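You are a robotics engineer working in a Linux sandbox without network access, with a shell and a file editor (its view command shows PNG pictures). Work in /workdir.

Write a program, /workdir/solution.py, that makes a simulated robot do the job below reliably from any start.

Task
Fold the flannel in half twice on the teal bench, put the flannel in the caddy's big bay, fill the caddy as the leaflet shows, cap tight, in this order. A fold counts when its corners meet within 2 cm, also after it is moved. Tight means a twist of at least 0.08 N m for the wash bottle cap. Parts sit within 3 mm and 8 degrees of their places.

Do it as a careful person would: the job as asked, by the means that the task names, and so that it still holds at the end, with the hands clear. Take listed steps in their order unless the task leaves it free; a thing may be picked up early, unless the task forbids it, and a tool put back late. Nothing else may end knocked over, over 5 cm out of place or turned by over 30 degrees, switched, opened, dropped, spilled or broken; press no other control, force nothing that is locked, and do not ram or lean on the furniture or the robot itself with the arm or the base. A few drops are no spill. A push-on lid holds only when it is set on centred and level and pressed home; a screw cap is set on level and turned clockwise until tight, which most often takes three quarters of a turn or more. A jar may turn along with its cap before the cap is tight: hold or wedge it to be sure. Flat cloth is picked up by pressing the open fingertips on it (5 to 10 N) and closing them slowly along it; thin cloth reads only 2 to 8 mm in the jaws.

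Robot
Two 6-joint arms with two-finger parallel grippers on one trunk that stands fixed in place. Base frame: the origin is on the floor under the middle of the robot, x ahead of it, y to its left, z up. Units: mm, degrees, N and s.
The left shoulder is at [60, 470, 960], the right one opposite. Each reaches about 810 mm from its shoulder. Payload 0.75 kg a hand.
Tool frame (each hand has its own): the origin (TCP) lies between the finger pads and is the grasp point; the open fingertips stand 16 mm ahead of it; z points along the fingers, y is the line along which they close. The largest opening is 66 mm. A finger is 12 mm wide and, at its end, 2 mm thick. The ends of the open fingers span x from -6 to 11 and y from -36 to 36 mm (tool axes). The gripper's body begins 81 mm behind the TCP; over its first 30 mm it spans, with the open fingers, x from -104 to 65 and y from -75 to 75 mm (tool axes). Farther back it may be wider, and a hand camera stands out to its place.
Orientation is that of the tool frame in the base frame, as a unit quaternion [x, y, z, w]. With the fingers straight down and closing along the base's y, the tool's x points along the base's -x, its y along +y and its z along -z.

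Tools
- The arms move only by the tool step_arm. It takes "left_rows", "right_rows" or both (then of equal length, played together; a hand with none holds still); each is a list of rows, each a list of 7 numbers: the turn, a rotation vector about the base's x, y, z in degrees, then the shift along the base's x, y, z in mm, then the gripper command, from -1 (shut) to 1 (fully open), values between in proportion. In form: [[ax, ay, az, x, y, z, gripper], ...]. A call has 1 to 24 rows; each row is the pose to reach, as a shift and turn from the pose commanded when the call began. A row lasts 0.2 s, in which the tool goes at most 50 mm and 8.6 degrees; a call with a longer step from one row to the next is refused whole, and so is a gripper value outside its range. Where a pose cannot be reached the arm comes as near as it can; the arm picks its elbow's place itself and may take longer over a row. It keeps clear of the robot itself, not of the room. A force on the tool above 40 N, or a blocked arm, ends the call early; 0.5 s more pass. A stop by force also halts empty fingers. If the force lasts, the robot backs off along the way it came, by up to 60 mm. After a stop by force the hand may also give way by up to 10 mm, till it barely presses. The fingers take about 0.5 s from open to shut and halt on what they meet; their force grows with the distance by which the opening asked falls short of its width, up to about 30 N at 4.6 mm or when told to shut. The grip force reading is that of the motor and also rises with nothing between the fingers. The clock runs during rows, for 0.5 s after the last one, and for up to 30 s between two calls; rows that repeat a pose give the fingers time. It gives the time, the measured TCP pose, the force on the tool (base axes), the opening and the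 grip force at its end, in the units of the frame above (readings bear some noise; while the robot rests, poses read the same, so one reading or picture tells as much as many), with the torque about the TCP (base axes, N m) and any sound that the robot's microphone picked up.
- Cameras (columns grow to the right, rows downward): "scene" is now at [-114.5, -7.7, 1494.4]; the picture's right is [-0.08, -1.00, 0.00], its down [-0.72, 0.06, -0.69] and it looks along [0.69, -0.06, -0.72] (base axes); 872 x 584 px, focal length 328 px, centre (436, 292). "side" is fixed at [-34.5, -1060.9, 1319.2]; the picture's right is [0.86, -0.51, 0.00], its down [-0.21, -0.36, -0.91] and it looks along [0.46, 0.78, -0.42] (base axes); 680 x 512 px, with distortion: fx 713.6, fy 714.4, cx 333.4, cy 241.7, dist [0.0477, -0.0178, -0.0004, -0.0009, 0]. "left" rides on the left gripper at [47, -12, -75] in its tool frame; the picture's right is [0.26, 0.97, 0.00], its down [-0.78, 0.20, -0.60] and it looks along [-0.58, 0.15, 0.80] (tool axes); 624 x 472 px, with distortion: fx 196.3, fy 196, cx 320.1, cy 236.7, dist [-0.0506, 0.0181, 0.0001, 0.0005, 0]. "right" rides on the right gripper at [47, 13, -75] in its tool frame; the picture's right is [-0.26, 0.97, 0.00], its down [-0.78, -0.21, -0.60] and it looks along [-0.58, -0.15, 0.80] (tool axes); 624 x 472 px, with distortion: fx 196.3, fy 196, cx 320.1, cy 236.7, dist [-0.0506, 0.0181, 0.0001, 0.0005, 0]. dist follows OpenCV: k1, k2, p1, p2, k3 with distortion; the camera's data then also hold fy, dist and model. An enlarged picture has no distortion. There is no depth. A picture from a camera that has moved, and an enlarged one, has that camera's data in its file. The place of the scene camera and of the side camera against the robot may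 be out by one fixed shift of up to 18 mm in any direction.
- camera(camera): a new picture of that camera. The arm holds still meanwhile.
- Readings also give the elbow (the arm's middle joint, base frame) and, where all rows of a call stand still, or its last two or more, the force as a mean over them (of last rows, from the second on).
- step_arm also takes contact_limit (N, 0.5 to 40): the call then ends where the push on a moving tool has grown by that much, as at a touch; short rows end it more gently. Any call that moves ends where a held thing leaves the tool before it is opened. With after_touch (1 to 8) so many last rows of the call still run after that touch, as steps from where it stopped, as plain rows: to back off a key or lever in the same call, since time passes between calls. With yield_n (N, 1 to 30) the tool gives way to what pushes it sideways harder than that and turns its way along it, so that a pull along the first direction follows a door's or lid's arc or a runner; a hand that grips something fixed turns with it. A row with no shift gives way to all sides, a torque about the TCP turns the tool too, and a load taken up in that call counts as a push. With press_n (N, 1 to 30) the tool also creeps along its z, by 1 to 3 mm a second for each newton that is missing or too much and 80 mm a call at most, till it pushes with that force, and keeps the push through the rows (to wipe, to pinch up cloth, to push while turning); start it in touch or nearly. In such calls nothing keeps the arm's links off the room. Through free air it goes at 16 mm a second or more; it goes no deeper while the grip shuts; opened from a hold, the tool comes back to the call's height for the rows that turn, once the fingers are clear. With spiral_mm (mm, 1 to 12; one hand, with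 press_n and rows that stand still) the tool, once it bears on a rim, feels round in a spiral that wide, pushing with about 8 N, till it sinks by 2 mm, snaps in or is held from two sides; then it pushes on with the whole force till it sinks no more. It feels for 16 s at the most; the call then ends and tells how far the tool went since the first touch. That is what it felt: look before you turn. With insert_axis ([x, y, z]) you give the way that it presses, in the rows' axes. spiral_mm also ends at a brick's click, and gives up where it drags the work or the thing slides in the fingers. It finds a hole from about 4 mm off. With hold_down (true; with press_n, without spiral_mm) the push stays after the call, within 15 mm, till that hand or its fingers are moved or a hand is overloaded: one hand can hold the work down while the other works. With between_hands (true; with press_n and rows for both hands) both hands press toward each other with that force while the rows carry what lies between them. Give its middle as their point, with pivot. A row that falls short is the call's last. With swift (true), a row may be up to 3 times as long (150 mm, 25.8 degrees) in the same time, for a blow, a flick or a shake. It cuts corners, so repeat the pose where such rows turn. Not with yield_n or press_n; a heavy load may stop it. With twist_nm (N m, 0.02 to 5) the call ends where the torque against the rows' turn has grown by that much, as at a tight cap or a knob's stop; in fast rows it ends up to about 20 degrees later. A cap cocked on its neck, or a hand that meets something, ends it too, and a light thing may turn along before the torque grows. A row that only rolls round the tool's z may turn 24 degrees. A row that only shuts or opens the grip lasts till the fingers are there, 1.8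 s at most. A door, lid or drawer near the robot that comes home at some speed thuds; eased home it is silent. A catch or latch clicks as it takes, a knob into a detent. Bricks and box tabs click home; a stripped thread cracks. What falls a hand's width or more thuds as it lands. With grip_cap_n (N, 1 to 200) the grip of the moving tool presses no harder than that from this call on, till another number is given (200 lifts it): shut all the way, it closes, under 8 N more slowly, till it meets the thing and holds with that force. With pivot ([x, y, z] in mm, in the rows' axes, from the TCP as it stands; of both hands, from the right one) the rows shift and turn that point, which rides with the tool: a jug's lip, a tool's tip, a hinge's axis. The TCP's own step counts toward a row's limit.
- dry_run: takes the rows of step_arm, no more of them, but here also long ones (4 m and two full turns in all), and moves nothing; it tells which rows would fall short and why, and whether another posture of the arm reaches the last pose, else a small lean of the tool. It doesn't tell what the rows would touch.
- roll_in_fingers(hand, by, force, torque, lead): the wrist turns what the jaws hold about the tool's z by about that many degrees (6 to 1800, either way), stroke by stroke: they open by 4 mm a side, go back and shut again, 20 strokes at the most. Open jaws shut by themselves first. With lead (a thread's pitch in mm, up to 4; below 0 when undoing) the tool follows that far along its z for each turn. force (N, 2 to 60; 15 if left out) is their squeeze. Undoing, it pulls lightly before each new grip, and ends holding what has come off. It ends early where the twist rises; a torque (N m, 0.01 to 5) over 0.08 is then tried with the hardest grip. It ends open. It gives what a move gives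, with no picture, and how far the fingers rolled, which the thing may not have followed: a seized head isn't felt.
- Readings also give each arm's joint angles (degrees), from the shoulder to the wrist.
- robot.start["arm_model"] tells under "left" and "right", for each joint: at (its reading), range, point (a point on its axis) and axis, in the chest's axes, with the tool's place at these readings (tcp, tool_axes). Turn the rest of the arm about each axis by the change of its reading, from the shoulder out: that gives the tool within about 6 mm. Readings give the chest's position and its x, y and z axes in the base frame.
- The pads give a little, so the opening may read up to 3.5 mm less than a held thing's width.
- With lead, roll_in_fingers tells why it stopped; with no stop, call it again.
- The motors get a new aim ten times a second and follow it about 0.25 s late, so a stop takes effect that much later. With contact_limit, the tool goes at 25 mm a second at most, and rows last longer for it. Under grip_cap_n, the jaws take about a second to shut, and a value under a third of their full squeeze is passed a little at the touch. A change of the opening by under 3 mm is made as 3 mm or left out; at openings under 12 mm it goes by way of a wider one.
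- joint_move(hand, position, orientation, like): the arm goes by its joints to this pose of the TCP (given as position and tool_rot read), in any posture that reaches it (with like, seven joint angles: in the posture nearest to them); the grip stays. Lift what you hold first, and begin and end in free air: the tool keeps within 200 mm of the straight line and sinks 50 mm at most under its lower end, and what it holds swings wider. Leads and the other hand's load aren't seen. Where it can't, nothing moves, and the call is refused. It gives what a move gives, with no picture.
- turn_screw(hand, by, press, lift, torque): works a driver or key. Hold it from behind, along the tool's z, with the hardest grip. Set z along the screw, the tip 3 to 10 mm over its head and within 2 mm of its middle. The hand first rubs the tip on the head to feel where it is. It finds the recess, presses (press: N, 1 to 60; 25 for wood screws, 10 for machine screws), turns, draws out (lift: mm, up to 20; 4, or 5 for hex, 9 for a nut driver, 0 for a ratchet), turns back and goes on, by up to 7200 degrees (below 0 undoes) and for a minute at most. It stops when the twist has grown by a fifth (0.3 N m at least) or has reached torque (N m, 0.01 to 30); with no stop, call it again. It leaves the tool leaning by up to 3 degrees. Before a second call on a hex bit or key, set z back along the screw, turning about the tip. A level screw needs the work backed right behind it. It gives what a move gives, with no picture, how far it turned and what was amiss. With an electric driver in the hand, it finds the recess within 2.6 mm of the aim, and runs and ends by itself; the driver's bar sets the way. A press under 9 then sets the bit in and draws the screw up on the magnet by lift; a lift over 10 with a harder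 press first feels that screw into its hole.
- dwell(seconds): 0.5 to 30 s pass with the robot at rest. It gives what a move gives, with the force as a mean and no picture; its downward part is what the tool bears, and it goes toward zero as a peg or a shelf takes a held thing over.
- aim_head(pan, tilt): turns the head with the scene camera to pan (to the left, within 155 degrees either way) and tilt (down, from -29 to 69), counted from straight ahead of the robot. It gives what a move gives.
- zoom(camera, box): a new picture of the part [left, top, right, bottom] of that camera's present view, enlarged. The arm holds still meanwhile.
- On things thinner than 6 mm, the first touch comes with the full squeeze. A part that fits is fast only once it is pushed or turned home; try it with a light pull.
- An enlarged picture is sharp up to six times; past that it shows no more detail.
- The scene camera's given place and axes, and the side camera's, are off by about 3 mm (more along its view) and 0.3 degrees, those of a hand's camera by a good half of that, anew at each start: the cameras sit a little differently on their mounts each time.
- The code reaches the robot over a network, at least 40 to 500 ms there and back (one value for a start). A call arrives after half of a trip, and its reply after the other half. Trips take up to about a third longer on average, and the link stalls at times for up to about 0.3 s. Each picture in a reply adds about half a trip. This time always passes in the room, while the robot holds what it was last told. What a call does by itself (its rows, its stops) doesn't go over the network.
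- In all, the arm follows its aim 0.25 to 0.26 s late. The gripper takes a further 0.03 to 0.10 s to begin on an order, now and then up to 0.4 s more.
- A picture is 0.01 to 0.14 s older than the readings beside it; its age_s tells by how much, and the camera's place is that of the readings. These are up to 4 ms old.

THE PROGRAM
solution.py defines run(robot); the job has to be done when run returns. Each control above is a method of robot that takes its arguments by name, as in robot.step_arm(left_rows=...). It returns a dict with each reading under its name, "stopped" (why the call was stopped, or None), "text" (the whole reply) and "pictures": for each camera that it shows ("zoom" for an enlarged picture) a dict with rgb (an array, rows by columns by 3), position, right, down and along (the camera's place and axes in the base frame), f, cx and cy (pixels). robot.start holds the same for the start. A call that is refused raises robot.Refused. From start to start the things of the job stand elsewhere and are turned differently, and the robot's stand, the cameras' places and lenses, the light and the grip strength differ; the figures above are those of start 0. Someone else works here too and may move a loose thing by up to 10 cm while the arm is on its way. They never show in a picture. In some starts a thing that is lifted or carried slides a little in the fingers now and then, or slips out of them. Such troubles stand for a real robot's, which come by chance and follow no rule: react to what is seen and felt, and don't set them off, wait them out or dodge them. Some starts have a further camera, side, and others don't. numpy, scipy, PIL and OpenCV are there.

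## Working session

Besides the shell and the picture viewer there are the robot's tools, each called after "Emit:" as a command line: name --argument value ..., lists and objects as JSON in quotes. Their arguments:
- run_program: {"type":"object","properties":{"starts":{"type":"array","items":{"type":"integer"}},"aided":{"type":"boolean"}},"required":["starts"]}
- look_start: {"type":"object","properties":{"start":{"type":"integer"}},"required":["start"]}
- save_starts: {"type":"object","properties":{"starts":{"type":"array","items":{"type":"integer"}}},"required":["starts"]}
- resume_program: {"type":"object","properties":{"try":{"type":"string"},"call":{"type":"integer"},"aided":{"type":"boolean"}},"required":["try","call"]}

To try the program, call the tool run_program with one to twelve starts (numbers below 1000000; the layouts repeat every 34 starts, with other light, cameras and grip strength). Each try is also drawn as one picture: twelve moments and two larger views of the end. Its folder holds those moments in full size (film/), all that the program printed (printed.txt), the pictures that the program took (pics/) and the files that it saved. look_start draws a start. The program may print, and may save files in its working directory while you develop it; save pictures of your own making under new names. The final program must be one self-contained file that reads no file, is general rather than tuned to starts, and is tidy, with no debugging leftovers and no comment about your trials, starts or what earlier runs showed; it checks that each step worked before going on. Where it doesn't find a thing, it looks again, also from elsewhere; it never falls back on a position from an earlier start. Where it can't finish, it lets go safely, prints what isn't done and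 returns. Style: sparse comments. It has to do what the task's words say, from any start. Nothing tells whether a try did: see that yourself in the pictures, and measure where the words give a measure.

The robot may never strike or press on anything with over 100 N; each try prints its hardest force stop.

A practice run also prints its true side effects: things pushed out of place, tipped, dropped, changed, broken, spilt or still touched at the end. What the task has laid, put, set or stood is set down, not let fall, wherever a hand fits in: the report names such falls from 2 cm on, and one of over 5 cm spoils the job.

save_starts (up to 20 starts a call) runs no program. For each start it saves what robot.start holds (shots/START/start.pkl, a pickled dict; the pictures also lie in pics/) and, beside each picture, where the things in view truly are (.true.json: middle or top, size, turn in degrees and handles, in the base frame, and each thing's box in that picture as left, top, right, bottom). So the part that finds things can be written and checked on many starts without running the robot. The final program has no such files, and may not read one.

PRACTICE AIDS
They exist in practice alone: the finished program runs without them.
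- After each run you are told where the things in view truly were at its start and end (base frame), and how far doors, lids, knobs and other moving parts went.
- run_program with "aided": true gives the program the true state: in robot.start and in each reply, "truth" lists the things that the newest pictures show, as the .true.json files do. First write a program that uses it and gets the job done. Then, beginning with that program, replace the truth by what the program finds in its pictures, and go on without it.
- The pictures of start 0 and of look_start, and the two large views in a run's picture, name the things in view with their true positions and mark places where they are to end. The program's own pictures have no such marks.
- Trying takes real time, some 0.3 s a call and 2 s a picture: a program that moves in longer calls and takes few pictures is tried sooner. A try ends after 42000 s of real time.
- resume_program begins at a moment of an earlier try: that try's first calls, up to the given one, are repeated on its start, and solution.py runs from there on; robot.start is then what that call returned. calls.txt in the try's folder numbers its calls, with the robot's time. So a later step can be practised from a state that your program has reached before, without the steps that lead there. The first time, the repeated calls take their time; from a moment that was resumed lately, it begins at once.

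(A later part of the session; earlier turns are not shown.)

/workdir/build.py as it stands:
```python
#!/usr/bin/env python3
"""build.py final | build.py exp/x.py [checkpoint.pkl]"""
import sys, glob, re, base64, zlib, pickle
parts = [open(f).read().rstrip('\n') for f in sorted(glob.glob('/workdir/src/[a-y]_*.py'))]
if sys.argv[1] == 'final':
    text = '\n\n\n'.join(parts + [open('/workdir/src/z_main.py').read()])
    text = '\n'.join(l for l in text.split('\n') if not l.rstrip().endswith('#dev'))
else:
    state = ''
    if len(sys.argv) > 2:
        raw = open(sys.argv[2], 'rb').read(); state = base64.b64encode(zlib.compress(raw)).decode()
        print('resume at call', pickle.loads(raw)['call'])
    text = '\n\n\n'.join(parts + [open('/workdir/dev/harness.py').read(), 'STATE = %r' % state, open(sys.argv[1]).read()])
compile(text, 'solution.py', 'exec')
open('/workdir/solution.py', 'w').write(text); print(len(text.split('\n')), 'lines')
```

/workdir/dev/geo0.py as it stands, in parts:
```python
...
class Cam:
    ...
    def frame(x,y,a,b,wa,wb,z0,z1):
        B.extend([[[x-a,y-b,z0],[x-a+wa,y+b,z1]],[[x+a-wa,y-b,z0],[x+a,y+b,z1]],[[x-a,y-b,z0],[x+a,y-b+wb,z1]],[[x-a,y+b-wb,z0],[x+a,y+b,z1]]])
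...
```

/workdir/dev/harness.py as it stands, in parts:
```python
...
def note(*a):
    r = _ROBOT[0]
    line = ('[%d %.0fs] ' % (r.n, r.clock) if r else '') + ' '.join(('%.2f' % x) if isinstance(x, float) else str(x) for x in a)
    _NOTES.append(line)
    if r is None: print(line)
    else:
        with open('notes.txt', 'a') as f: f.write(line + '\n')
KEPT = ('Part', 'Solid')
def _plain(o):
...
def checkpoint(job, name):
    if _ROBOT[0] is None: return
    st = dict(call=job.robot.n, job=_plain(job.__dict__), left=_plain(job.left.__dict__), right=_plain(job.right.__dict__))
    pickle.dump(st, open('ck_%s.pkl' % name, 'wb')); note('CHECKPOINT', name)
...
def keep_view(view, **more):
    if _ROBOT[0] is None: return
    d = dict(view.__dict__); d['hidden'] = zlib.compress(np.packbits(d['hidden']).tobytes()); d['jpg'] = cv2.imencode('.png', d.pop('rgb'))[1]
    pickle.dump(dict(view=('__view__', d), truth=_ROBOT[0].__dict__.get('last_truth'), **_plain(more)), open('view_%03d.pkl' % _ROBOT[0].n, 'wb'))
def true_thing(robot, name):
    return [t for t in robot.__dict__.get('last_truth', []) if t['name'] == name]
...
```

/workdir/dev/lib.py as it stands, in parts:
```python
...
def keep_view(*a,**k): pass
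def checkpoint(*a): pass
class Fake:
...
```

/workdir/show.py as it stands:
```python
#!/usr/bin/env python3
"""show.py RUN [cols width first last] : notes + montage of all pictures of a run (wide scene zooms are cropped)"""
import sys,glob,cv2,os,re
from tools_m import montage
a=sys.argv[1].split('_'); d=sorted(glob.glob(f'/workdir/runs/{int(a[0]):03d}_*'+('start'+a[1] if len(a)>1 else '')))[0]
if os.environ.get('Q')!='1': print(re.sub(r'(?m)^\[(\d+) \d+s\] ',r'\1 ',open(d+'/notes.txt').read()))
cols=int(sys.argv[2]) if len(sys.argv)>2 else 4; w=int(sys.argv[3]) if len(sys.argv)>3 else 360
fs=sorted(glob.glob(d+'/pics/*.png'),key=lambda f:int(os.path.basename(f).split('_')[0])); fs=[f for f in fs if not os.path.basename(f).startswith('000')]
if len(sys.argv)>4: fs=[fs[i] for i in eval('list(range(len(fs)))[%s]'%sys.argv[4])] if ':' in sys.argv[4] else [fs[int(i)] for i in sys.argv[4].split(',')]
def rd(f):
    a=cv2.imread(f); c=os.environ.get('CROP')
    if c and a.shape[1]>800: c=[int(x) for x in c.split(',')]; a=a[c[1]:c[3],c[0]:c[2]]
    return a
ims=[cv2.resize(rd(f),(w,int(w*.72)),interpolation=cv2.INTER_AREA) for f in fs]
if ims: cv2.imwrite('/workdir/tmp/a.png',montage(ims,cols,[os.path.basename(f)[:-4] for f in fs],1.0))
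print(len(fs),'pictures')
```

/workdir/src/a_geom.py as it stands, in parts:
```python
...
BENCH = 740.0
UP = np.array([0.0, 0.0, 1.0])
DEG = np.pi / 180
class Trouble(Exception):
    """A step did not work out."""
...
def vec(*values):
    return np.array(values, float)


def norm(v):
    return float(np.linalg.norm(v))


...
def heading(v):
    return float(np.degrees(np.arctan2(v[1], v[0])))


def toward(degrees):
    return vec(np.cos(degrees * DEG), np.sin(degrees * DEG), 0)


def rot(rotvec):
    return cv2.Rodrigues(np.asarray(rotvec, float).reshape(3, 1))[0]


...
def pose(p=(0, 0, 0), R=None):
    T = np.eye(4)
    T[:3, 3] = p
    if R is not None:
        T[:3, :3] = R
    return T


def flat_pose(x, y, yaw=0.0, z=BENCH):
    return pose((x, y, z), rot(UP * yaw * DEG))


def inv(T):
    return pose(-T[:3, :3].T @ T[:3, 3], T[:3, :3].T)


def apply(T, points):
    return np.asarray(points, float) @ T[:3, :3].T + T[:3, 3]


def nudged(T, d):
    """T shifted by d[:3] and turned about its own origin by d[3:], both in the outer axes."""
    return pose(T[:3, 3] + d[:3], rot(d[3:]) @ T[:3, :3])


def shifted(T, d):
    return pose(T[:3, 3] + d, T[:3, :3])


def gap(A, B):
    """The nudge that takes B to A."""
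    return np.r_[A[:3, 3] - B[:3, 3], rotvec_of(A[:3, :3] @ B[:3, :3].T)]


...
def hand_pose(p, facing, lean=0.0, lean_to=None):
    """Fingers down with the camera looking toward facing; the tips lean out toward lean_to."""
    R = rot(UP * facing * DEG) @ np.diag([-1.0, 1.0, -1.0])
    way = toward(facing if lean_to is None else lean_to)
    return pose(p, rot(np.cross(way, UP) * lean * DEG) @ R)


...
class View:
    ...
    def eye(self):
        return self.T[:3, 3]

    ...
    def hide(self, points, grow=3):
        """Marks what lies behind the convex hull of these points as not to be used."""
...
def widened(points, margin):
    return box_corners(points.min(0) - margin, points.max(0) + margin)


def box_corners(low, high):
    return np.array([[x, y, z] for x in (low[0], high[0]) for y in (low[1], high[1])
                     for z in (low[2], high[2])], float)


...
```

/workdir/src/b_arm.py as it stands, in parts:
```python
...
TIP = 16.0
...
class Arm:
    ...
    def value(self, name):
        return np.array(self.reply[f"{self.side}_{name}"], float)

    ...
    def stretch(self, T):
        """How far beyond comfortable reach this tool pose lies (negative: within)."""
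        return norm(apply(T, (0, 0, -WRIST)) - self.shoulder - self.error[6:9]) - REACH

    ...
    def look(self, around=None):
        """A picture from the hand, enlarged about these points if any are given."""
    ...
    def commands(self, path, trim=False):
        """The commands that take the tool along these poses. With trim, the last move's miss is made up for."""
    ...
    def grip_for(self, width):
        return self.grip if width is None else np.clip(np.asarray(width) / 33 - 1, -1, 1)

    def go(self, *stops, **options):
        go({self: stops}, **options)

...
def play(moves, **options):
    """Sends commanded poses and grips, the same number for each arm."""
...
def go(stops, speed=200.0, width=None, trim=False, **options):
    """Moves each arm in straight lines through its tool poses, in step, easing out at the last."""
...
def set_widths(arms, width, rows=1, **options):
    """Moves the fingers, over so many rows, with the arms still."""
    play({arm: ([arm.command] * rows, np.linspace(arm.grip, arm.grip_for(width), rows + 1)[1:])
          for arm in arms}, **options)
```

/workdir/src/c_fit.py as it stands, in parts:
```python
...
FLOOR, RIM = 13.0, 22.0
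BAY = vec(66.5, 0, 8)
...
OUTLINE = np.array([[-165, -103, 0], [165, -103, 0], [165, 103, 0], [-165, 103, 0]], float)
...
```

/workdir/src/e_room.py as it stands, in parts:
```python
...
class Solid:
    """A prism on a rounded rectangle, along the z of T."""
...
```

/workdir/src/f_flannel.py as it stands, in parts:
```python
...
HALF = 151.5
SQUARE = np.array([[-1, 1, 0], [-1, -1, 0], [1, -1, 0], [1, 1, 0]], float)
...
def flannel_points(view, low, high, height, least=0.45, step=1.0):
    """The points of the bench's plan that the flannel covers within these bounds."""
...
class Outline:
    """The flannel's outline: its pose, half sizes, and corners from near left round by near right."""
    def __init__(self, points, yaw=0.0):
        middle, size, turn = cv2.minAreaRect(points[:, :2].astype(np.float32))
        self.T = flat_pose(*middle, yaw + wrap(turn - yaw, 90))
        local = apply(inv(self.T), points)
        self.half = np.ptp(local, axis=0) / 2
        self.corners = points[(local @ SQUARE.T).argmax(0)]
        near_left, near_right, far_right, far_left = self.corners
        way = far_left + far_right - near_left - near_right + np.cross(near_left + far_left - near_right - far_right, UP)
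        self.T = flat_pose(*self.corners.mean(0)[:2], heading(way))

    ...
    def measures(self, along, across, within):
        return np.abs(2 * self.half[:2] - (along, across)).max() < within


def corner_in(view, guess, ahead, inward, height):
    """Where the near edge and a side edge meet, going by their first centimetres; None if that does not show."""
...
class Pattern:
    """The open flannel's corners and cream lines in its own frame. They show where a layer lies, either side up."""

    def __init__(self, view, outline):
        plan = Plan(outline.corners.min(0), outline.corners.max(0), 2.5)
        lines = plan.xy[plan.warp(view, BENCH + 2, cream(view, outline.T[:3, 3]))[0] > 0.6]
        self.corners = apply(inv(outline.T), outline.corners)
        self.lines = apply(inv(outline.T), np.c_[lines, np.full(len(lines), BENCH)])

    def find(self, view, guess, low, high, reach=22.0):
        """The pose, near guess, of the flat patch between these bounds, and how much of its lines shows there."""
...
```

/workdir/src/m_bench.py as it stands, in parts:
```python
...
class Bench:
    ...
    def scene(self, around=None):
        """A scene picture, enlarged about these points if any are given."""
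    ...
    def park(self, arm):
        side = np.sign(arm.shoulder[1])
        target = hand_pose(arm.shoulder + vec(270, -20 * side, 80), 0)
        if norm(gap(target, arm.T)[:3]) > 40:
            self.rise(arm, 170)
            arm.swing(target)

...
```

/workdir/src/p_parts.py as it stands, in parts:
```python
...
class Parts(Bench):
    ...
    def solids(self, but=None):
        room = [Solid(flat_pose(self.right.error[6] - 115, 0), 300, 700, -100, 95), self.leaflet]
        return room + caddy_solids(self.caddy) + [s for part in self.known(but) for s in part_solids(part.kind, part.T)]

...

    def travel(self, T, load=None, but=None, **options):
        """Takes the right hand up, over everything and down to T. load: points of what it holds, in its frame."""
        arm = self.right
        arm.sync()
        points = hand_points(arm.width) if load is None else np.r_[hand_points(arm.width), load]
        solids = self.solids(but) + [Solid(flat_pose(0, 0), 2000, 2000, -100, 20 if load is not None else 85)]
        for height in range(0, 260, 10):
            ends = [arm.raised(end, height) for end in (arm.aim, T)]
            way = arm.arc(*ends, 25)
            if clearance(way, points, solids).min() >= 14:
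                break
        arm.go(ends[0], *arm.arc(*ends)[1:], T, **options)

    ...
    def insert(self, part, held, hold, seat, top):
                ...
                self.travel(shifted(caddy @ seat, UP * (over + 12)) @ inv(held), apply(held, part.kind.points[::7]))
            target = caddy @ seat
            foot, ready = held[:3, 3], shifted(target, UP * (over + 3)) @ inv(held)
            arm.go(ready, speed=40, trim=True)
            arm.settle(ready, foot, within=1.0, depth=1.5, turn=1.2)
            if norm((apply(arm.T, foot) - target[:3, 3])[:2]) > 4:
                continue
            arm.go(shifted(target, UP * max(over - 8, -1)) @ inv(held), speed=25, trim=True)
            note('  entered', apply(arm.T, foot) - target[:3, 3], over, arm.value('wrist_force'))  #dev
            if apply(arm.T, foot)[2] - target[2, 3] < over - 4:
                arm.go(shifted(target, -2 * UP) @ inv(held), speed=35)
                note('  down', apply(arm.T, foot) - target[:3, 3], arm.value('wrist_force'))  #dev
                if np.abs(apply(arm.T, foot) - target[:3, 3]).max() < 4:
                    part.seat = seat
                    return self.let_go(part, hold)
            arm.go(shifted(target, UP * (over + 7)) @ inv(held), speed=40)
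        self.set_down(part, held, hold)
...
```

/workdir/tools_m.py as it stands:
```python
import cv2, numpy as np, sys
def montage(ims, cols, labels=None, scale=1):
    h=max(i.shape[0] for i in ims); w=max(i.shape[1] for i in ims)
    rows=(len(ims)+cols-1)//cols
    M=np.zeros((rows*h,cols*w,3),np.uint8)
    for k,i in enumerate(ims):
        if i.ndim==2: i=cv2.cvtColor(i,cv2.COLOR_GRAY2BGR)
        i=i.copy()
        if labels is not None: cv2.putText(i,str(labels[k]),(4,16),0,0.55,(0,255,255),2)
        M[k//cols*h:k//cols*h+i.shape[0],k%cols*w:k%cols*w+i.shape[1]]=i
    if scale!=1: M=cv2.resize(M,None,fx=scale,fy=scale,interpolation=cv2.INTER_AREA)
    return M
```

View /workdir/tmp/a.png

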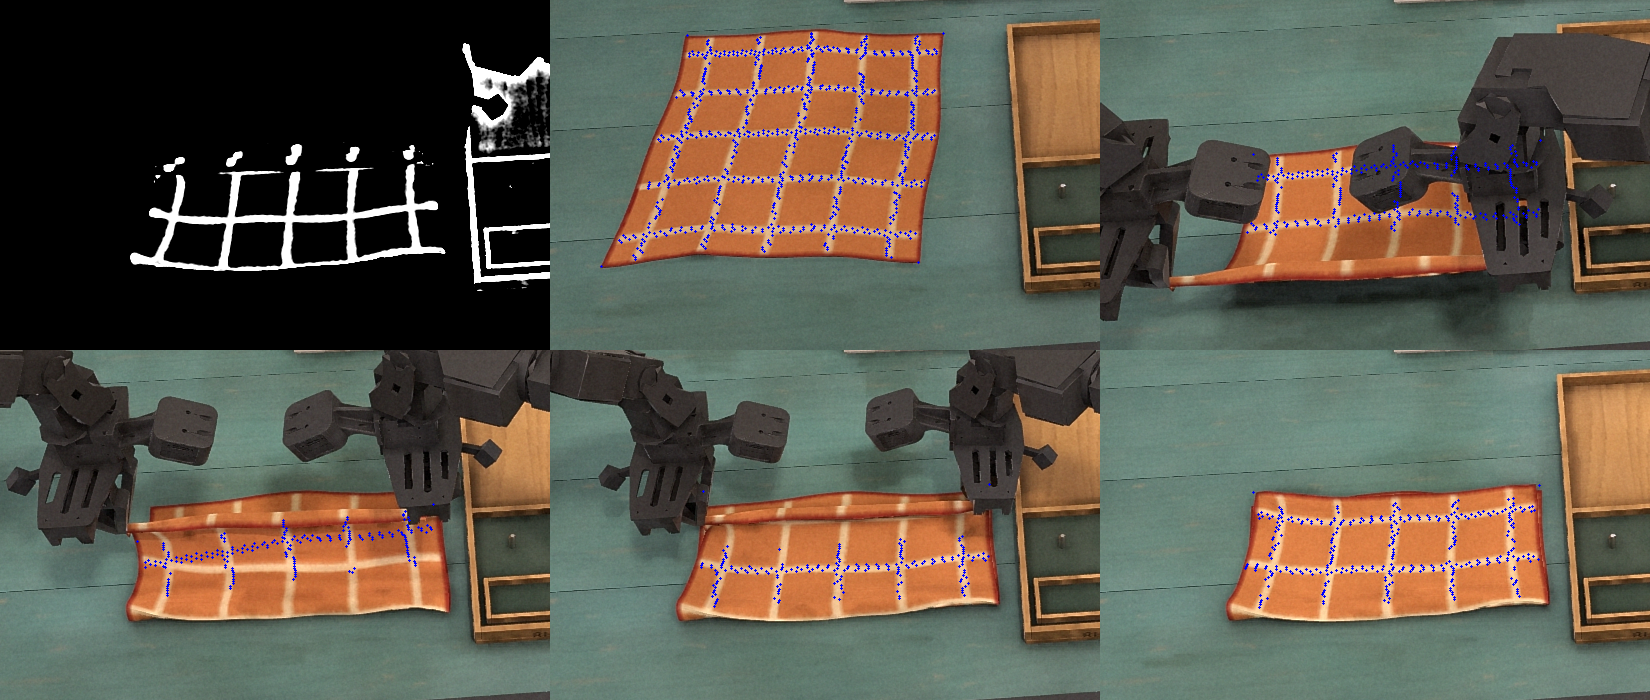

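```bash
cd /workdir && python3 - <<'EOF'
def sub(f,a,b):
    s=open(f).read(); assert s.count(a)==1,(f,a,s.count(a)); open(f,'w').write(s.replace(a,b))
sub('src/p_parts.py','''    def travel(self, T, load=None, but=None, **options):
        """Takes the right hand up, over everything and down to T. load: points of what it holds, in its frame."""
        arm = self.right
''','''    def travel(self, T, load=None, arm=None, **options):
        """Takes a hand up, over everything and down to T. load: points of what it holds, in its frame."""
        arm = arm or self.right
''')
sub('src/p_parts.py','solids = self.solids(but) + [Solid(flat_pose(0, 0), 2000','solids = self.solids() + [Solid(flat_pose(0, 0), 2000')
sub('src/f_flannel.py','''    def __init__(self, view, outline):
        plan''','''    def __init__(self, view, outline):
        self.T = outline.T
        plan''')
sub('src/f_flannel.py','''        self.corners = apply(inv(outline.T), outline.corners)
        self.lines = apply(inv(outline.T), np.c_[lines, np.full(len(lines), BENCH)])
''','''        self.corners = apply(inv(self.T), outline.corners)
        self.lines = apply(inv(self.T), np.c_[lines, np.full(len(lines), BENCH)])
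        across = apply(inv(self.T), outline.points)
        across = across[np.abs(across[:, 0]) < 8, 1]
        self.middles = np.array([[0, across.max(), 0], [0, across.min(), 0]])
''')
sub('src/f_flannel.py','''        self.half = np.ptp(local, axis=0) / 2
''','''        self.points, self.half = points, np.ptp(local, axis=0) / 2
''')
EOF
cat > src/q_fold.py <<'EOF'
# ---------------------------------------------------------------- folding

TURNED_OVER = pose(R=np.diag([-1.0, 1.0, -1.0]))
TURNED_ROUND = pose(R=np.diag([-1.0, -1.0, 1.0]))


def tip_pose(arm, p, yaw=0.0, width=0.0, lean=10.0, dip=0.0):
    """The hand turned to the other one, jaws along yaw, its nearer fingertip at p (z from the bench).
    It leans further, and then tips forward, as far as its reach demands."""
    side = np.sign(arm.shoulder[1])
    most = max(lean, 45 if side > 0 else 32)
    for total in np.arange(lean, most + 45):
        over = min(total, most)
        R = rot(np.cross(toward(yaw), UP) * (dip + total - over) * DEG) @ hand_pose(p, yaw - 90 * side, over)[:3, :3]
        T = pose(p + UP * (BENCH + 6 * np.sin(over * DEG)), R) @ pose((-4, side * width / 2, -TIP))
        if arm.stretch(T) < -8:
            break
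    return T


def above(p, height):
    return vec(p[0], p[1], height)


class Folding(Parts):
    """Folds the flannel with both hands, always from its near edge to its far one, in a lane beside the caddy."""

    def __init__(self, robot):
        super().__init__(robot)
        self.pattern = self.hold = None

    @property
    def hands(self):
        return self.left, self.right

    @property
    def lane(self):
        """The near edge before a fold, the far edge after it, and the right edge."""
        x, y = self.caddy[:2, 3]
        return max(280, x - 155), max(430, x - 20), y + 143

    def flannel(self, height):
        """With the hands out of the way: a view of the flannel on the bench, and its outline."""
        for arm in self.hands:
            self.park(arm)
        low, high = self.caddy[:3, 3] + vec(-240, 60, 0), self.caddy[:3, 3] + vec(260, 650, 0)
        view = self.scene(box_corners(low, high))
        view.hide(apply(self.caddy, box_corners((-165, -103, 0), (165, 103, RIM))), 2)
        points = flannel_points(view, low, high, height)
        if len(points) < 8000:
            raise Trouble("the flannel was not found")
        outline = Outline(points)
        note('outline', outline.corners[:, :2].round().tolist(), 2 * outline.half[:2], outline.yaw); cloth_note(self, view, 'flannel')  #dev
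        return view, outline

    # Two hands on the cloth

    def poses(self, points, yaw=0.0, **shape):
        """Poses for the hands at these points; close together they lean apart."""
        poses = {arm: tip_pose(arm, p, yaw, **shape) for arm, p in points.items()}
        if len(points) == 2 and norm(points[self.left] - points[self.right]) < 240:
            lean = np.degrees(np.arcsin(poses[self.right][:3, 2] @ toward(yaw + 90)))
            poses[self.left] = tip_pose(self.left, points[self.left], yaw, **{**shape, "lean": 54 - lean})
        return poses

    def move(self, stops, speed, yaw=0.0, trim=False, **shape):
        poses = [self.poses(points, yaw, **shape) for points in stops]
        go({arm: [P[arm] for P in poses] for arm in stops[0]}, speed=speed, width=shape.get("width"), trim=trim)

    def hover(self, points, yaw=0.0, **shape):
        for arm, T in self.poses(points, yaw, **shape).items():
            self.travel(T, arm=arm, width=shape.get("width", 0))

    def press(self, arms, drop, force):
        """Lowers the hands by drop, and on until each is held up by so much that it presses with about this force."""
        need = {arm: max(2.8, force * norm((arm.aim[:3, 3] - arm.shoulder)[:2]) ** 2 / 336000) for arm in arms}
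        lack = {arm: drop + need[arm] for arm in arms}
        before = {arm: arm.value('wrist_force') for arm in arms}  #dev
        for _ in range(4):
            go({arm: [shifted(arm.aim, -UP * lack[arm])] for arm in arms}, speed=30)
            lack = {arm: max(0, need[arm] - arm.T[2, 3] + arm.aim[2, 3]) for arm in arms}
            note('  press', [(a.side, '%.1f need %.1f lack %.1f f %.1f' % (tip_height(a), need[a], lack[a], (a.value('wrist_force') - before[a])[2])) for a in arms])  #dev
            if all(lack[arm] < 0.3 * need[arm] for arm in arms):
                break

    def slide(self, outline, end, spots):
        """Drags the flannel to this pose under the shut fingertips, set on these spots of it."""
        def least(T):
            return apply(T, SQUARE * outline.half).min(0) * vec(1, 1, 0)

        change = gap(end, outline.T)
        bound = np.minimum(least(outline.T), least(end))
        path = [nudged(outline.T, change * s) for s in np.linspace(0, 1, int(norm(change * vec(1, 1, 0, 0, 0, 190)) / 25) + 2)]
        path = [shifted(T, np.maximum(bound - least(T), 0)) for T in path]

        def at(T, heights):
            return {arm: above(apply(T, spot), heights[arm]) for arm, spot in spots.items()}

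        self.hover(at(path[0], dict.fromkeys(spots, 40)))
        self.move([at(path[0], dict.fromkeys(spots, 10))], 80)
        ready = {arm: arm.aim[2, 3] for arm in spots}
        self.press(spots, 10, 4)
        depths = {arm: 10 + arm.aim[2, 3] - ready[arm] for arm in spots}
        self.move([at(T, depths) for T in path[1:]], 70)
        note('  slid', [(a.side, a.value('wrist_force')) for a in spots])  #dev
        self.move([at(path[-1], dict.fromkeys(spots, 50))], 80)

    def line_up(self):
        """Brings the open flannel square into the lane."""
        near, _, edge = self.lane
        end = flat_pose(near + HALF, edge + HALF)
        for _ in range(4):
            view, outline = self.flannel(2)
            if not outline.measures(2 * HALF + 10, 2 * HALF + 6, 20):
                raise Trouble("the flannel does not lie open and flat")
            self.pattern = Pattern(view, outline)
            miss = gap(outline.T, end)
            if -10 < miss[0] < 60 and -10 < miss[1] < 15 and abs(miss[5]) < 4 * DEG:
                break
            spots = {self.left: vec(70, 125, 0), self.right: vec(-105, -130, 0)}
            if self.right.stretch(tip_pose(self.right, above(apply(outline.T, spots[self.right]), 0), lean=44)) > -8:
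                self.slide(outline, shifted(outline.T, -miss[:3]), {self.left: vec(0, -60, 0)})
            else:
                self.slide(outline, end, spots)
        return outline

    def pinch(self, outline, layers):
        """Pinches up the near edge by its two corners. Returns how far in from the sides the hands hold it."""
        width, yaw = 33 + 3.3 * layers, outline.yaw
        ahead, inset = toward(yaw), (9 if layers == 1 else 14)
        inward = {self.left: toward(yaw - 90), self.right: toward(yaw + 90)}
        corners = dict(zip(self.hands, outline.corners))

        def at(height, forward=0.0):
            return {arm: above(corners[arm] + inset * inward[arm] + (forward - 5.5) * ahead, height) for arm in self.hands}

        self.hover(at(40), yaw, width=width, dip=4)
        for arm in self.hands:
            view = arm.look(widened(corners[arm][None], 55))
            seen = corner_in(view, corners[arm], ahead, inward[arm], 1.5 * layers)
            note('  corner', arm.side, None if seen is None else seen - corners[arm]); keep_view(view, what='corner', guess=corners[arm], seen=seen)  #dev
            corners[arm] = corners[arm] if seen is None else seen
        self.move([at(7 + layers)], 60, yaw, trim=True, width=width, dip=4)
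        self.press(self.hands, 7 + layers, 4 if layers == 1 else 7)
        note('  tips', [(a.side, apply(a.T, (4, -np.sign(a.shoulder[1]) * width / 2, TIP)) - at(BENCH)[a]) for a in self.hands])  #dev
        set_widths(self.hands, 0, 3)
        self.hold = norm(at(0)[self.left] - at(0)[self.right])
        self.move([at(35, width / 2 + 8)], 60, yaw)
        note('  pinched', self.left.width, self.right.width)  #dev
        for arm in self.hands: keep_view(arm.look(widened(corners[arm][None], 70)), what='lifted', guess=corners[arm])  #dev
        if min(arm.width for arm in self.hands) < 1.2:
            raise Trouble("the flannel was not caught")
        return inset

    def apart(self, middle, yaw=0.0):
        return {arm: middle + side * toward(yaw + 90) * self.hold / 2 for arm, side in zip(self.hands, (1, -1))}

    def fold(self, outline, layers, under, over):
        """Lays the near edge on the far one. under and over: for the part that stays and the one that is turned,
        its pose (of the pattern) if all were exact, the bounds of a patch on it, and its left and right ends."""
        pattern, (_, far, edge) = self.pattern, self.lane
        self.pinch(outline, layers)
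        track, low = edge + outline.half[1] - 3, 7 + 4 * layers
        self.move([self.apart(vec(far - back, track, height)) for back, height in ((170, 85), (220, 100))], 90)
        self.move([self.apart(vec(far - 130, track, 92))], 80)
        place = flat_pose(far - HALF, track, 0, BENCH + 2 * layers)
        view = self.scene(apply(place, SQUARE * (outline.half + 40)))
        T, score = pattern.find(view, place @ under[0], *under[1])
        marks, place = apply(T, under[2]), T @ inv(under[0])
        note('  under', score, marks[:, :2].round(1).tolist()); cloth_note(self, view, 'under', T=T)  #dev
        for arm, p in zip(self.hands, marks): keep_view(arm.look(widened((p - (40, 0, 0))[None], 70)), what='far', guess=p)  #dev
        yaw, goal = heading(marks[0] - marks[1]) - 90, marks.mean(0)
        stops = [self.apart(above(goal - toward(yaw) * back, height), yaw) for back, height in ((85, 55), (62, 26), (54, low))]
        self.move(stops, 70, yaw)
        points, T = stops[-1], shifted(place, UP * 3 * layers - 15 * toward(yaw)) @ over[0]
        for _ in range(3):
            view = self.scene(apply(place, SQUARE * (outline.half + 40)))
            T, score = pattern.find(view, T, *over[1])
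            misses = (marks - apply(T, over[2])) * vec(1, 1, 0)
            note('  over', score, apply(T, over[2])[:, :2].round(1).tolist(), misses[:, :2].round(1).tolist()); cloth_note(self, view, 'over', T=T)  #dev
            if np.abs(misses).max() < 2.5 or _ == 2:
                break
            points = {arm: points[arm] + toward(yaw) * (miss @ toward(yaw)) + toward(yaw + 90) * (misses.mean(0) @ toward(yaw + 90))
                      for arm, miss in zip(self.hands, misses)}
            T = shifted(T, misses.mean(0))
            self.move([points], 40, yaw)
        for arm in self.hands: keep_view(arm.look(), what='over')  #dev
        checkpoint(self, 'over%d' % layers)  #dev
        self.unroll(points, yaw)
        ends = {arm: points[arm] + toward(yaw) * ((mark - points[arm]) @ toward(yaw) - 7) for arm, mark in zip(self.hands, marks)}
        self.move([ends], 50, yaw, width=44, dip=8)
        self.press(self.hands, low - layers, 4)
        self.move([{arm: above(p, 50) for arm, p in ends.items()}], 80, yaw, width=44, dip=8)
        return T

    def unroll(self, points, yaw):
        """Opens the jaws forward from where the nearer fingers are, so that the pinched edge unrolls."""
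        widths = vec(12, 22, 34, 50)
        poses = [self.poses(points, yaw, width=width) for width in widths]
        play({arm: (arm.commands([P[arm] for P in poses]), arm.grip_for(widths)) for arm in self.hands})

    def first_fold(self):
        outline, corners = self.line_up(), self.pattern.corners
        checkpoint(self, 'lined')  #dev
        self.fold(outline, 1, (np.eye(4), ((40, -200), (200, 200)), corners[[3, 2]]),
                  (TURNED_OVER, ((-85, -200), (-15, 200)), corners[[0, 1]]))
        checkpoint(self, 'fold1')  #dev

    def turn(self):
        near, _, edge = self.lane
        view, outline = self.flannel(5)
        self.slide(outline, flat_pose(near + HALF, edge + HALF / 2, -90), {self.left: vec(-52, 130, 0), self.right: vec(55, -130, 0)})
        checkpoint(self, 'turned')  #dev

    def second_fold(self):
        view, outline = self.flannel(5)
        corners, middles = self.pattern.corners, self.pattern.middles
        top = pose((0, HALF / 2, 0)) @ flat_pose(0, 0, -90, 0) @ TURNED_OVER
        self.fold(outline, 2, (top, ((-200, 40), (-15, 200)), np.array([middles[0], corners[0]])),
                  (top @ TURNED_ROUND, ((15, -85), (200, -15)), np.array([middles[1], corners[2]])))
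        checkpoint(self, 'fold2')  #dev

    def lay_in_bay(self):
        view, outline = self.flannel(8)
        self.pinch(outline, 4)
        start, bay = above(outline.T[:3, 3], 0), above(apply(self.caddy, BAY), 0)
        while self.left.stretch(tip_pose(self.left, self.apart(bay + vec(72, 0, 135))[self.left])) > -8:
            bay += vec(-2, 6, 0)
        self.move([self.apart(p) for p in (start + vec(20, 0, 110), start + vec(60, 0, 165), bay + vec(66, 0, 165))], 100)
        cloth_note(self, self.scene(box_corners(bay - 200 + BENCH * UP, bay + 200 + BENCH * UP)), 'carry')  #dev
        self.move([self.apart(bay + vec(x, 0, height)) for x, height in ((72, 135), (40, 90), (-10, 50), (-45, 28))], 70)
        set_widths(self.hands, 20)
        set_widths(self.hands, 44)
        self.move([self.apart(bay + vec(-67, 0, 90))], 80, width=44)
        checkpoint(self, 'laid')  #dev
EOF
cat > src/y_job.py <<'EOF'
class Job(Folding):
    pass
EOF
cat >> dev/harness.py <<'EOF'
def tip_height(arm):
    return min(apply(arm.T, (x, y * arm.width / 2, TIP))[2] for x in (-2, 10) for y in (-1, 1)) - BENCH
def cloth_note(job, view, what, **more):
    keep_view(view, what=what, **more)
    f = true_thing(job.robot, 'flannel'); c = true_thing(job.robot, 'record care caddy')
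    if c: job.off = np.r_[job.caddy[:2, 3] - c[0]['centre'][:2], 0]
    if not f: return
    P = np.array(f[0]['own_corners']) + getattr(job, 'off', 0) - UP * BENCH
    D = np.linalg.norm(P[:, None] - P[None], axis=2)
    note('   TRUE', what, np.round(P).astype(int).tolist(), 'top', f[0]['top_z'] - BENCH, 'AB %.0f DC %.0f max %.0f' % (D[0, 3], D[1, 2], D.max()))
EOF
sed -i "s/KEPT = ('Part', 'Solid')/KEPT = ('Part', 'Solid', 'Pattern')/" dev/harness.py
sed -i "s/^def checkpoint(\*a): pass/def checkpoint(*a): pass\ndef cloth_note(*a,**k): pass/" dev/lib.py
cat > exp/f1.py <<'EOF'
def experiment(job):
    job.first_fold(); job.turn(); job.second_fold(); job.lay_in_bay()
    for arm in job.hands: job.park(arm)
    cloth_note(job, job.scene(apply(job.caddy, OUTLINE * 1.3)), 'end')
EOF
./build.py exp/f1.py runs/028_start14/ck_cal.pkl
```

```text
resume at call 31
1962 lines
```

Emit:
resume_program --try "028_start14" --call 31 --aided true

```text
start 14: the program ran to its end; ended at 384 s after 129 calls; force stops 0; side effects: polishing cloth is still touched; picture: runs/042_start14/film.png
truly, at the start (base frame, mm): flannel middle [460.0, 183.0, 741.0], its own corners [[253.0, 264.0, 741.0], [375.0, -12.0, 741.0], [655.0, 105.0, 744.0], [534.0, 381.0, 743.0]], 100% lying open; teal bench top [570.0, -20.0, 740.0], turned -90.0 degrees; caddy's big bay top [501.0, -170.0, 748.0], turned -90.0 degrees; velvet record brush middle [311.0, -475.0, 758.0], turned -177.0 degrees; record wash bottle middle [419.0, -541.0, 780.0], turned 42.0 degrees; record weight middle [484.0, -365.0, 758.0], turned -95.0 degrees; spindle adapter middle [546.0, -468.0, 749.0], turned 155.0 degrees; spindle adapter middle [284.0, -338.0, 749.0], turned -162.0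 degrees; stylus brush middle [744.0, -343.0, 760.0], turned -31.0 degrees; wash bottle cap middle [661.0, -367.0, 749.0], turned 115.0 degrees; record care caddy middle [435.0, -170.0, 761.0], turned -90.0 degrees; brush stand middle [545.0, -335.0, 749.0], turned -180.0 degrees
truly, at the end (base frame, mm): flannel middle [382.0, 84.0, 751.0], its own corners [[488.0, 102.0, 741.0], [344.0, 100.0, 744.0], [444.0, -9.0, 743.0], [499.0, 36.0, 741.0]], 33% lying open; teal bench top [570.0, -20.0, 740.0], turned -90.0 degrees; caddy's big bay top [501.0, -170.0, 748.0], turned -90.0 degrees; velvet record brush middle [311.0, -475.0, 758.0], turned -177.0 degrees; record wash bottle middle [419.0, -541.0, 780.0], turned 42.0 degrees; record weight middle [484.0, -365.0, 758.0], turned -95.0 degrees; spindle adapter middle [546.0, -468.0, 749.0], turned 155.0 degrees; spindle adapter middle [284.0, -338.0, 749.0], turned -162.0 degrees; stylus brush middle [744.0, -343.0, 760.0], turned -31.0 degrees; wash bottle cap middle [661.0, -367.0, 749.0], turned 115.0 degrees; record care caddy middle [435.0, -170.0, 761.0], turned -90.0 degrees; leaflet middle [722.0, -44.0, 873.0], turned -84.0 degrees; brush stand middle [545.0, -335.0, 749.0], turned -180.0 degrees
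^^^^^^^^^^^^
  File "solution.py", line 1774, in pinch
    raise Trouble("the flannel was not caught")
<run_path>.Trouble: the flannel was not caught
```

```bash
cd /workdir && ./show.py 42 7 270 | grep -v "^  \|^Trace" | cut -c1-210
```

```text
32 outline [[248.0, 264.0], [368.0, -10.0], [638.0, 101.0], [529.0, 380.0]] [314.71 307.34] 22.44
32    TRUE flannel [[247, 265, 1], [369, -11, 1], [649, 106, 4], [528, 382, 3]] top 7.00 AB 304 DC 303 max 432
36   press [('left', '1.5 need 2.8 lack 0.0 f 10.3'), ('right', '-0.1 need 4.3 lack 0.0 f 1.7')]
37   slid [('left', array([-7. ,  4.6,  7.2])), ('right', array([ 6.5,  7. , -1.9]))]
43 outline [[287.0, 279.0], [362.0, -11.0], [636.0, 99.0], [574.0, 302.0]] [319.24 300.73] 14.37
43    TRUE flannel [[287, 280, 1], [364, -13, 1], [643, 103, 4], [574, 304, 3]] top 30.00 AB 288 DC 302 max 398
47   press [('left', '-0.1 need 2.8 lack 0.1 f 7.5'), ('right', '-0.2 need 4.2 lack 0.2 f 5.1')]
48   slid [('left', array([-7.5,  7.5,  7.7])), ('right', array([ 6. ,  7.3, -2.6]))]
54 outline [[284.0, 278.0], [353.0, -14.0], [627.0, 96.0], [545.0, 304.0]] [321.34 301.23] 15.50
54    TRUE flannel [[284, 279, 1], [354, -16, 1], [634, 98, 4], [545, 306, 2]] top 31.00 AB 262 DC 302 max 394
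58   press [('left', '0.1 need 2.8 lack 0.0 f 11.1'), ('right', '-0.2 need 4.1 lack 0.2 f 4.3')]
59   slid [('left', array([-8.1,  9.5,  9.9])), ('right', array([ 5.9,  7.5, -2.5]))]
65 outline [[280.0, 277.0], [346.0, -15.0], [621.0, 93.0], [547.0, 304.0]] [320.8 301.3] 14.74
65    TRUE flannel [[280, 279, 1], [347, -17, 1], [628, 96, 4], [546, 306, 2]] top 32.00 AB 267 DC 303 max 393
69   press [('left', '0.2 need 2.8 lack 0.0 f 7.1'), ('right', '-0.5 need 4.0 lack 0.5 f 4.7')]
70   slid [('left', array([-11.7,  11.7,  13.3])), ('right', array([ 5.2,  7.3, -2.9]))]
71 CHECKPOINT lined
74   corner left [-1.27  0.77  0.  ]
75   corner right [-3.26 -1.48  0.  ]
77   press [('left', '0.3 need 2.8 lack 0.0 f 22.7'), ('right', '-1.8 need 3.6 lack 1.8 f 3.8')]
78   press [('left', '0.2 need 2.8 lack 0.0 f 25.6'), ('right', '-1.8 need 3.6 lack 0.0 f 9.4')]
78   tips [('left', array([-0.5 , -0.48,  1.27])), ('right', array([-0.39, -0.09, -0.76]))]
80   pinched 2.00 1.70
85   under 0.40 [[385.6, 235.5], [429.2, 16.2]]
85    TRUE under [[298, 270, 105], [299, -29, 99], [458, -28, 1], [451, 272, 3]] top 105.00 AB 184 DC 187 max 354
89   over 0.35 [[403.6, 264.8], [411.9, -34.5]] [[-18.0, -29.3], [17.3, 50.7]]
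89    TRUE over [[325, 261, 24], [383, -32, 17], [458, -28, 1], [450, 272, 3]] top 24.00 AB 127 DC 77 max 319
91   over 0.38 [[387.0, 277.1], [415.3, -21.0]] [[-1.4, -41.5], [14.0, 37.2]]
91    TRUE over [[301, 264, 25], [405, -16, 18], [458, -28, 1], [450, 272, 3]] top 25.00 AB 151 DC 57 max 332
93   over 0.38 [[375.1, 278.8], [433.1, -14.9]] [[10.5, -43.3], [-3.9, 31.1]]
93    TRUE over [[293, 259, 26], [423, -12, 17], [465, -25, 1], [444, 274, 3]] top 26.00 AB 153 DC 47 max 333
95 CHECKPOINT over1
98   press [('left', '1.2 need 2.8 lack 0.0 f 7.1'), ('right', '-0.1 need 4.4 lack 1.0 f 6.5')]
99 CHECKPOINT fold1
104 outline [[275.0, 261.0], [299.0, -37.0], [461.0, -22.0], [441.0, 272.0]] [181.51 305.13] 4.35
104    TRUE flannel [[388, 275, 2], [430, 1, 2], [465, -24, 1], [444, 274, 3]] top 17.00 AB 56 DC 43 max 309
108   press [('left', '2.2 need 2.8 lack 0.0 f 17.7'), ('right', '-0.1 need 4.2 lack 0.0 f 0.6')]
110   slid [('left', array([-11.9,   7.2,   6.6])), ('right', array([ 4.4,  7.8, -1.8]))]
111 CHECKPOINT turned
116 outline [[280.0, 123.0], [292.0, -38.0], [588.0, -19.0], [588.0, 147.0]] [314.38 180.38] 3.38
116    TRUE flannel [[596, 35, 1], [317, -4, 3], [293, -39, 1], [592, -21, 1]] top 17.00 AB 56 DC 42 max 312
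119   corner left [0.84 3.87 0.  ]
120   corner right [ 1.9  -2.16  0.  ]
122   press [('left', '-0.2 need 3.7 lack 0.1 f 11.6'), ('right', '-1.8 need 5.4 lack 1.7 f 6.3')]
123   press [('left', '-0.3 need 3.7 lack 0.2 f 11.9'), ('right', '-1.8 need 5.4 lack 0.1 f 8.6')]
123   tips [('left', array([ 2.83, -0.05,  3.87])), ('right', array([ 0.42,  0.89, -0.77]))]
125   pinched 2.40 2.40
130   under 0.39 [[398.5, 117.2], [414.3, -19.7]]
130    TRUE under [[463, 29, 1], [317, 107, 3], [299, -18, 106], [451, -29, 1]] top 106.00 AB 59 DC 163 max 200
134   over 0.50 [[405.3, 107.5], [360.7, -36.7]] [[-6.8, 9.7], [53.6, 17.0]]
134    TRUE over [[463, 29, 1], [322, 102, 3], [361, -36, 30], [452, -29, 1]] top 30.00 AB 59 DC 146 max 185
136   over 0.38 [[454.0, 102.8], [391.0, -34.3]] [[-55.5, 14.4], [23.3, 14.7]]
136    TRUE over [[484, 71, 1], [328, 99, 3], [410, -16, 29], [492, 13, 1]] top 29.00 AB 59 DC 144 max 185
138   over 0.36 [[448.3, 137.4], [410.0, -8.6]] [[-49.8, -20.3], [4.3, -11.1]]
138    TRUE over [[475, 114, 1], [313, 114, 3], [415, 17, 23], [495, 57, 1]] top 38.00 AB 60 DC 142 max 191
140 CHECKPOINT over2
143   press [('left', '2.9 need 2.8 lack 0.0 f 4.9'), ('right', '-0.7 need 4.3 lack 2.7 f 8.4')]
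144   press [('left', '2.6 need 2.8 lack 0.0 f 6.2'), ('right', '-0.5 need 4.3 lack 0.0 f 9.1')]
145 CHECKPOINT fold2
150 outline [[291.0, 147.0], [347.0, -22.0], [491.0, 54.0], [430.0, 210.0]] [175.41 181.74] 22.83
150    TRUE flannel [[482, 113, 1], [339, 119, 4], [450, 22, 6], [498, 54, 1]] top 24.00 AB 61 DC 147 max 172
153   corner left [-6.12  5.6   0.  ]
154   corner right [-0.02 -4.06  0.  ]
156   press [('left', '5.3 need 3.3 lack 0.0 f 0.8'), ('right', '-1.6 need 6.3 lack 1.6 f 1.2')]
156   tips [('left', array([-3.07,  1.06,  9.42])), ('right', array([-1.17,  0.14, -0.49]))]
158   pinched 0.00 2.70
160 Traceback (most recent call last):
<run_path>.Trouble: the flannel was not caught

160 END wall 445.85 cpu 7.21

35 pictures
```

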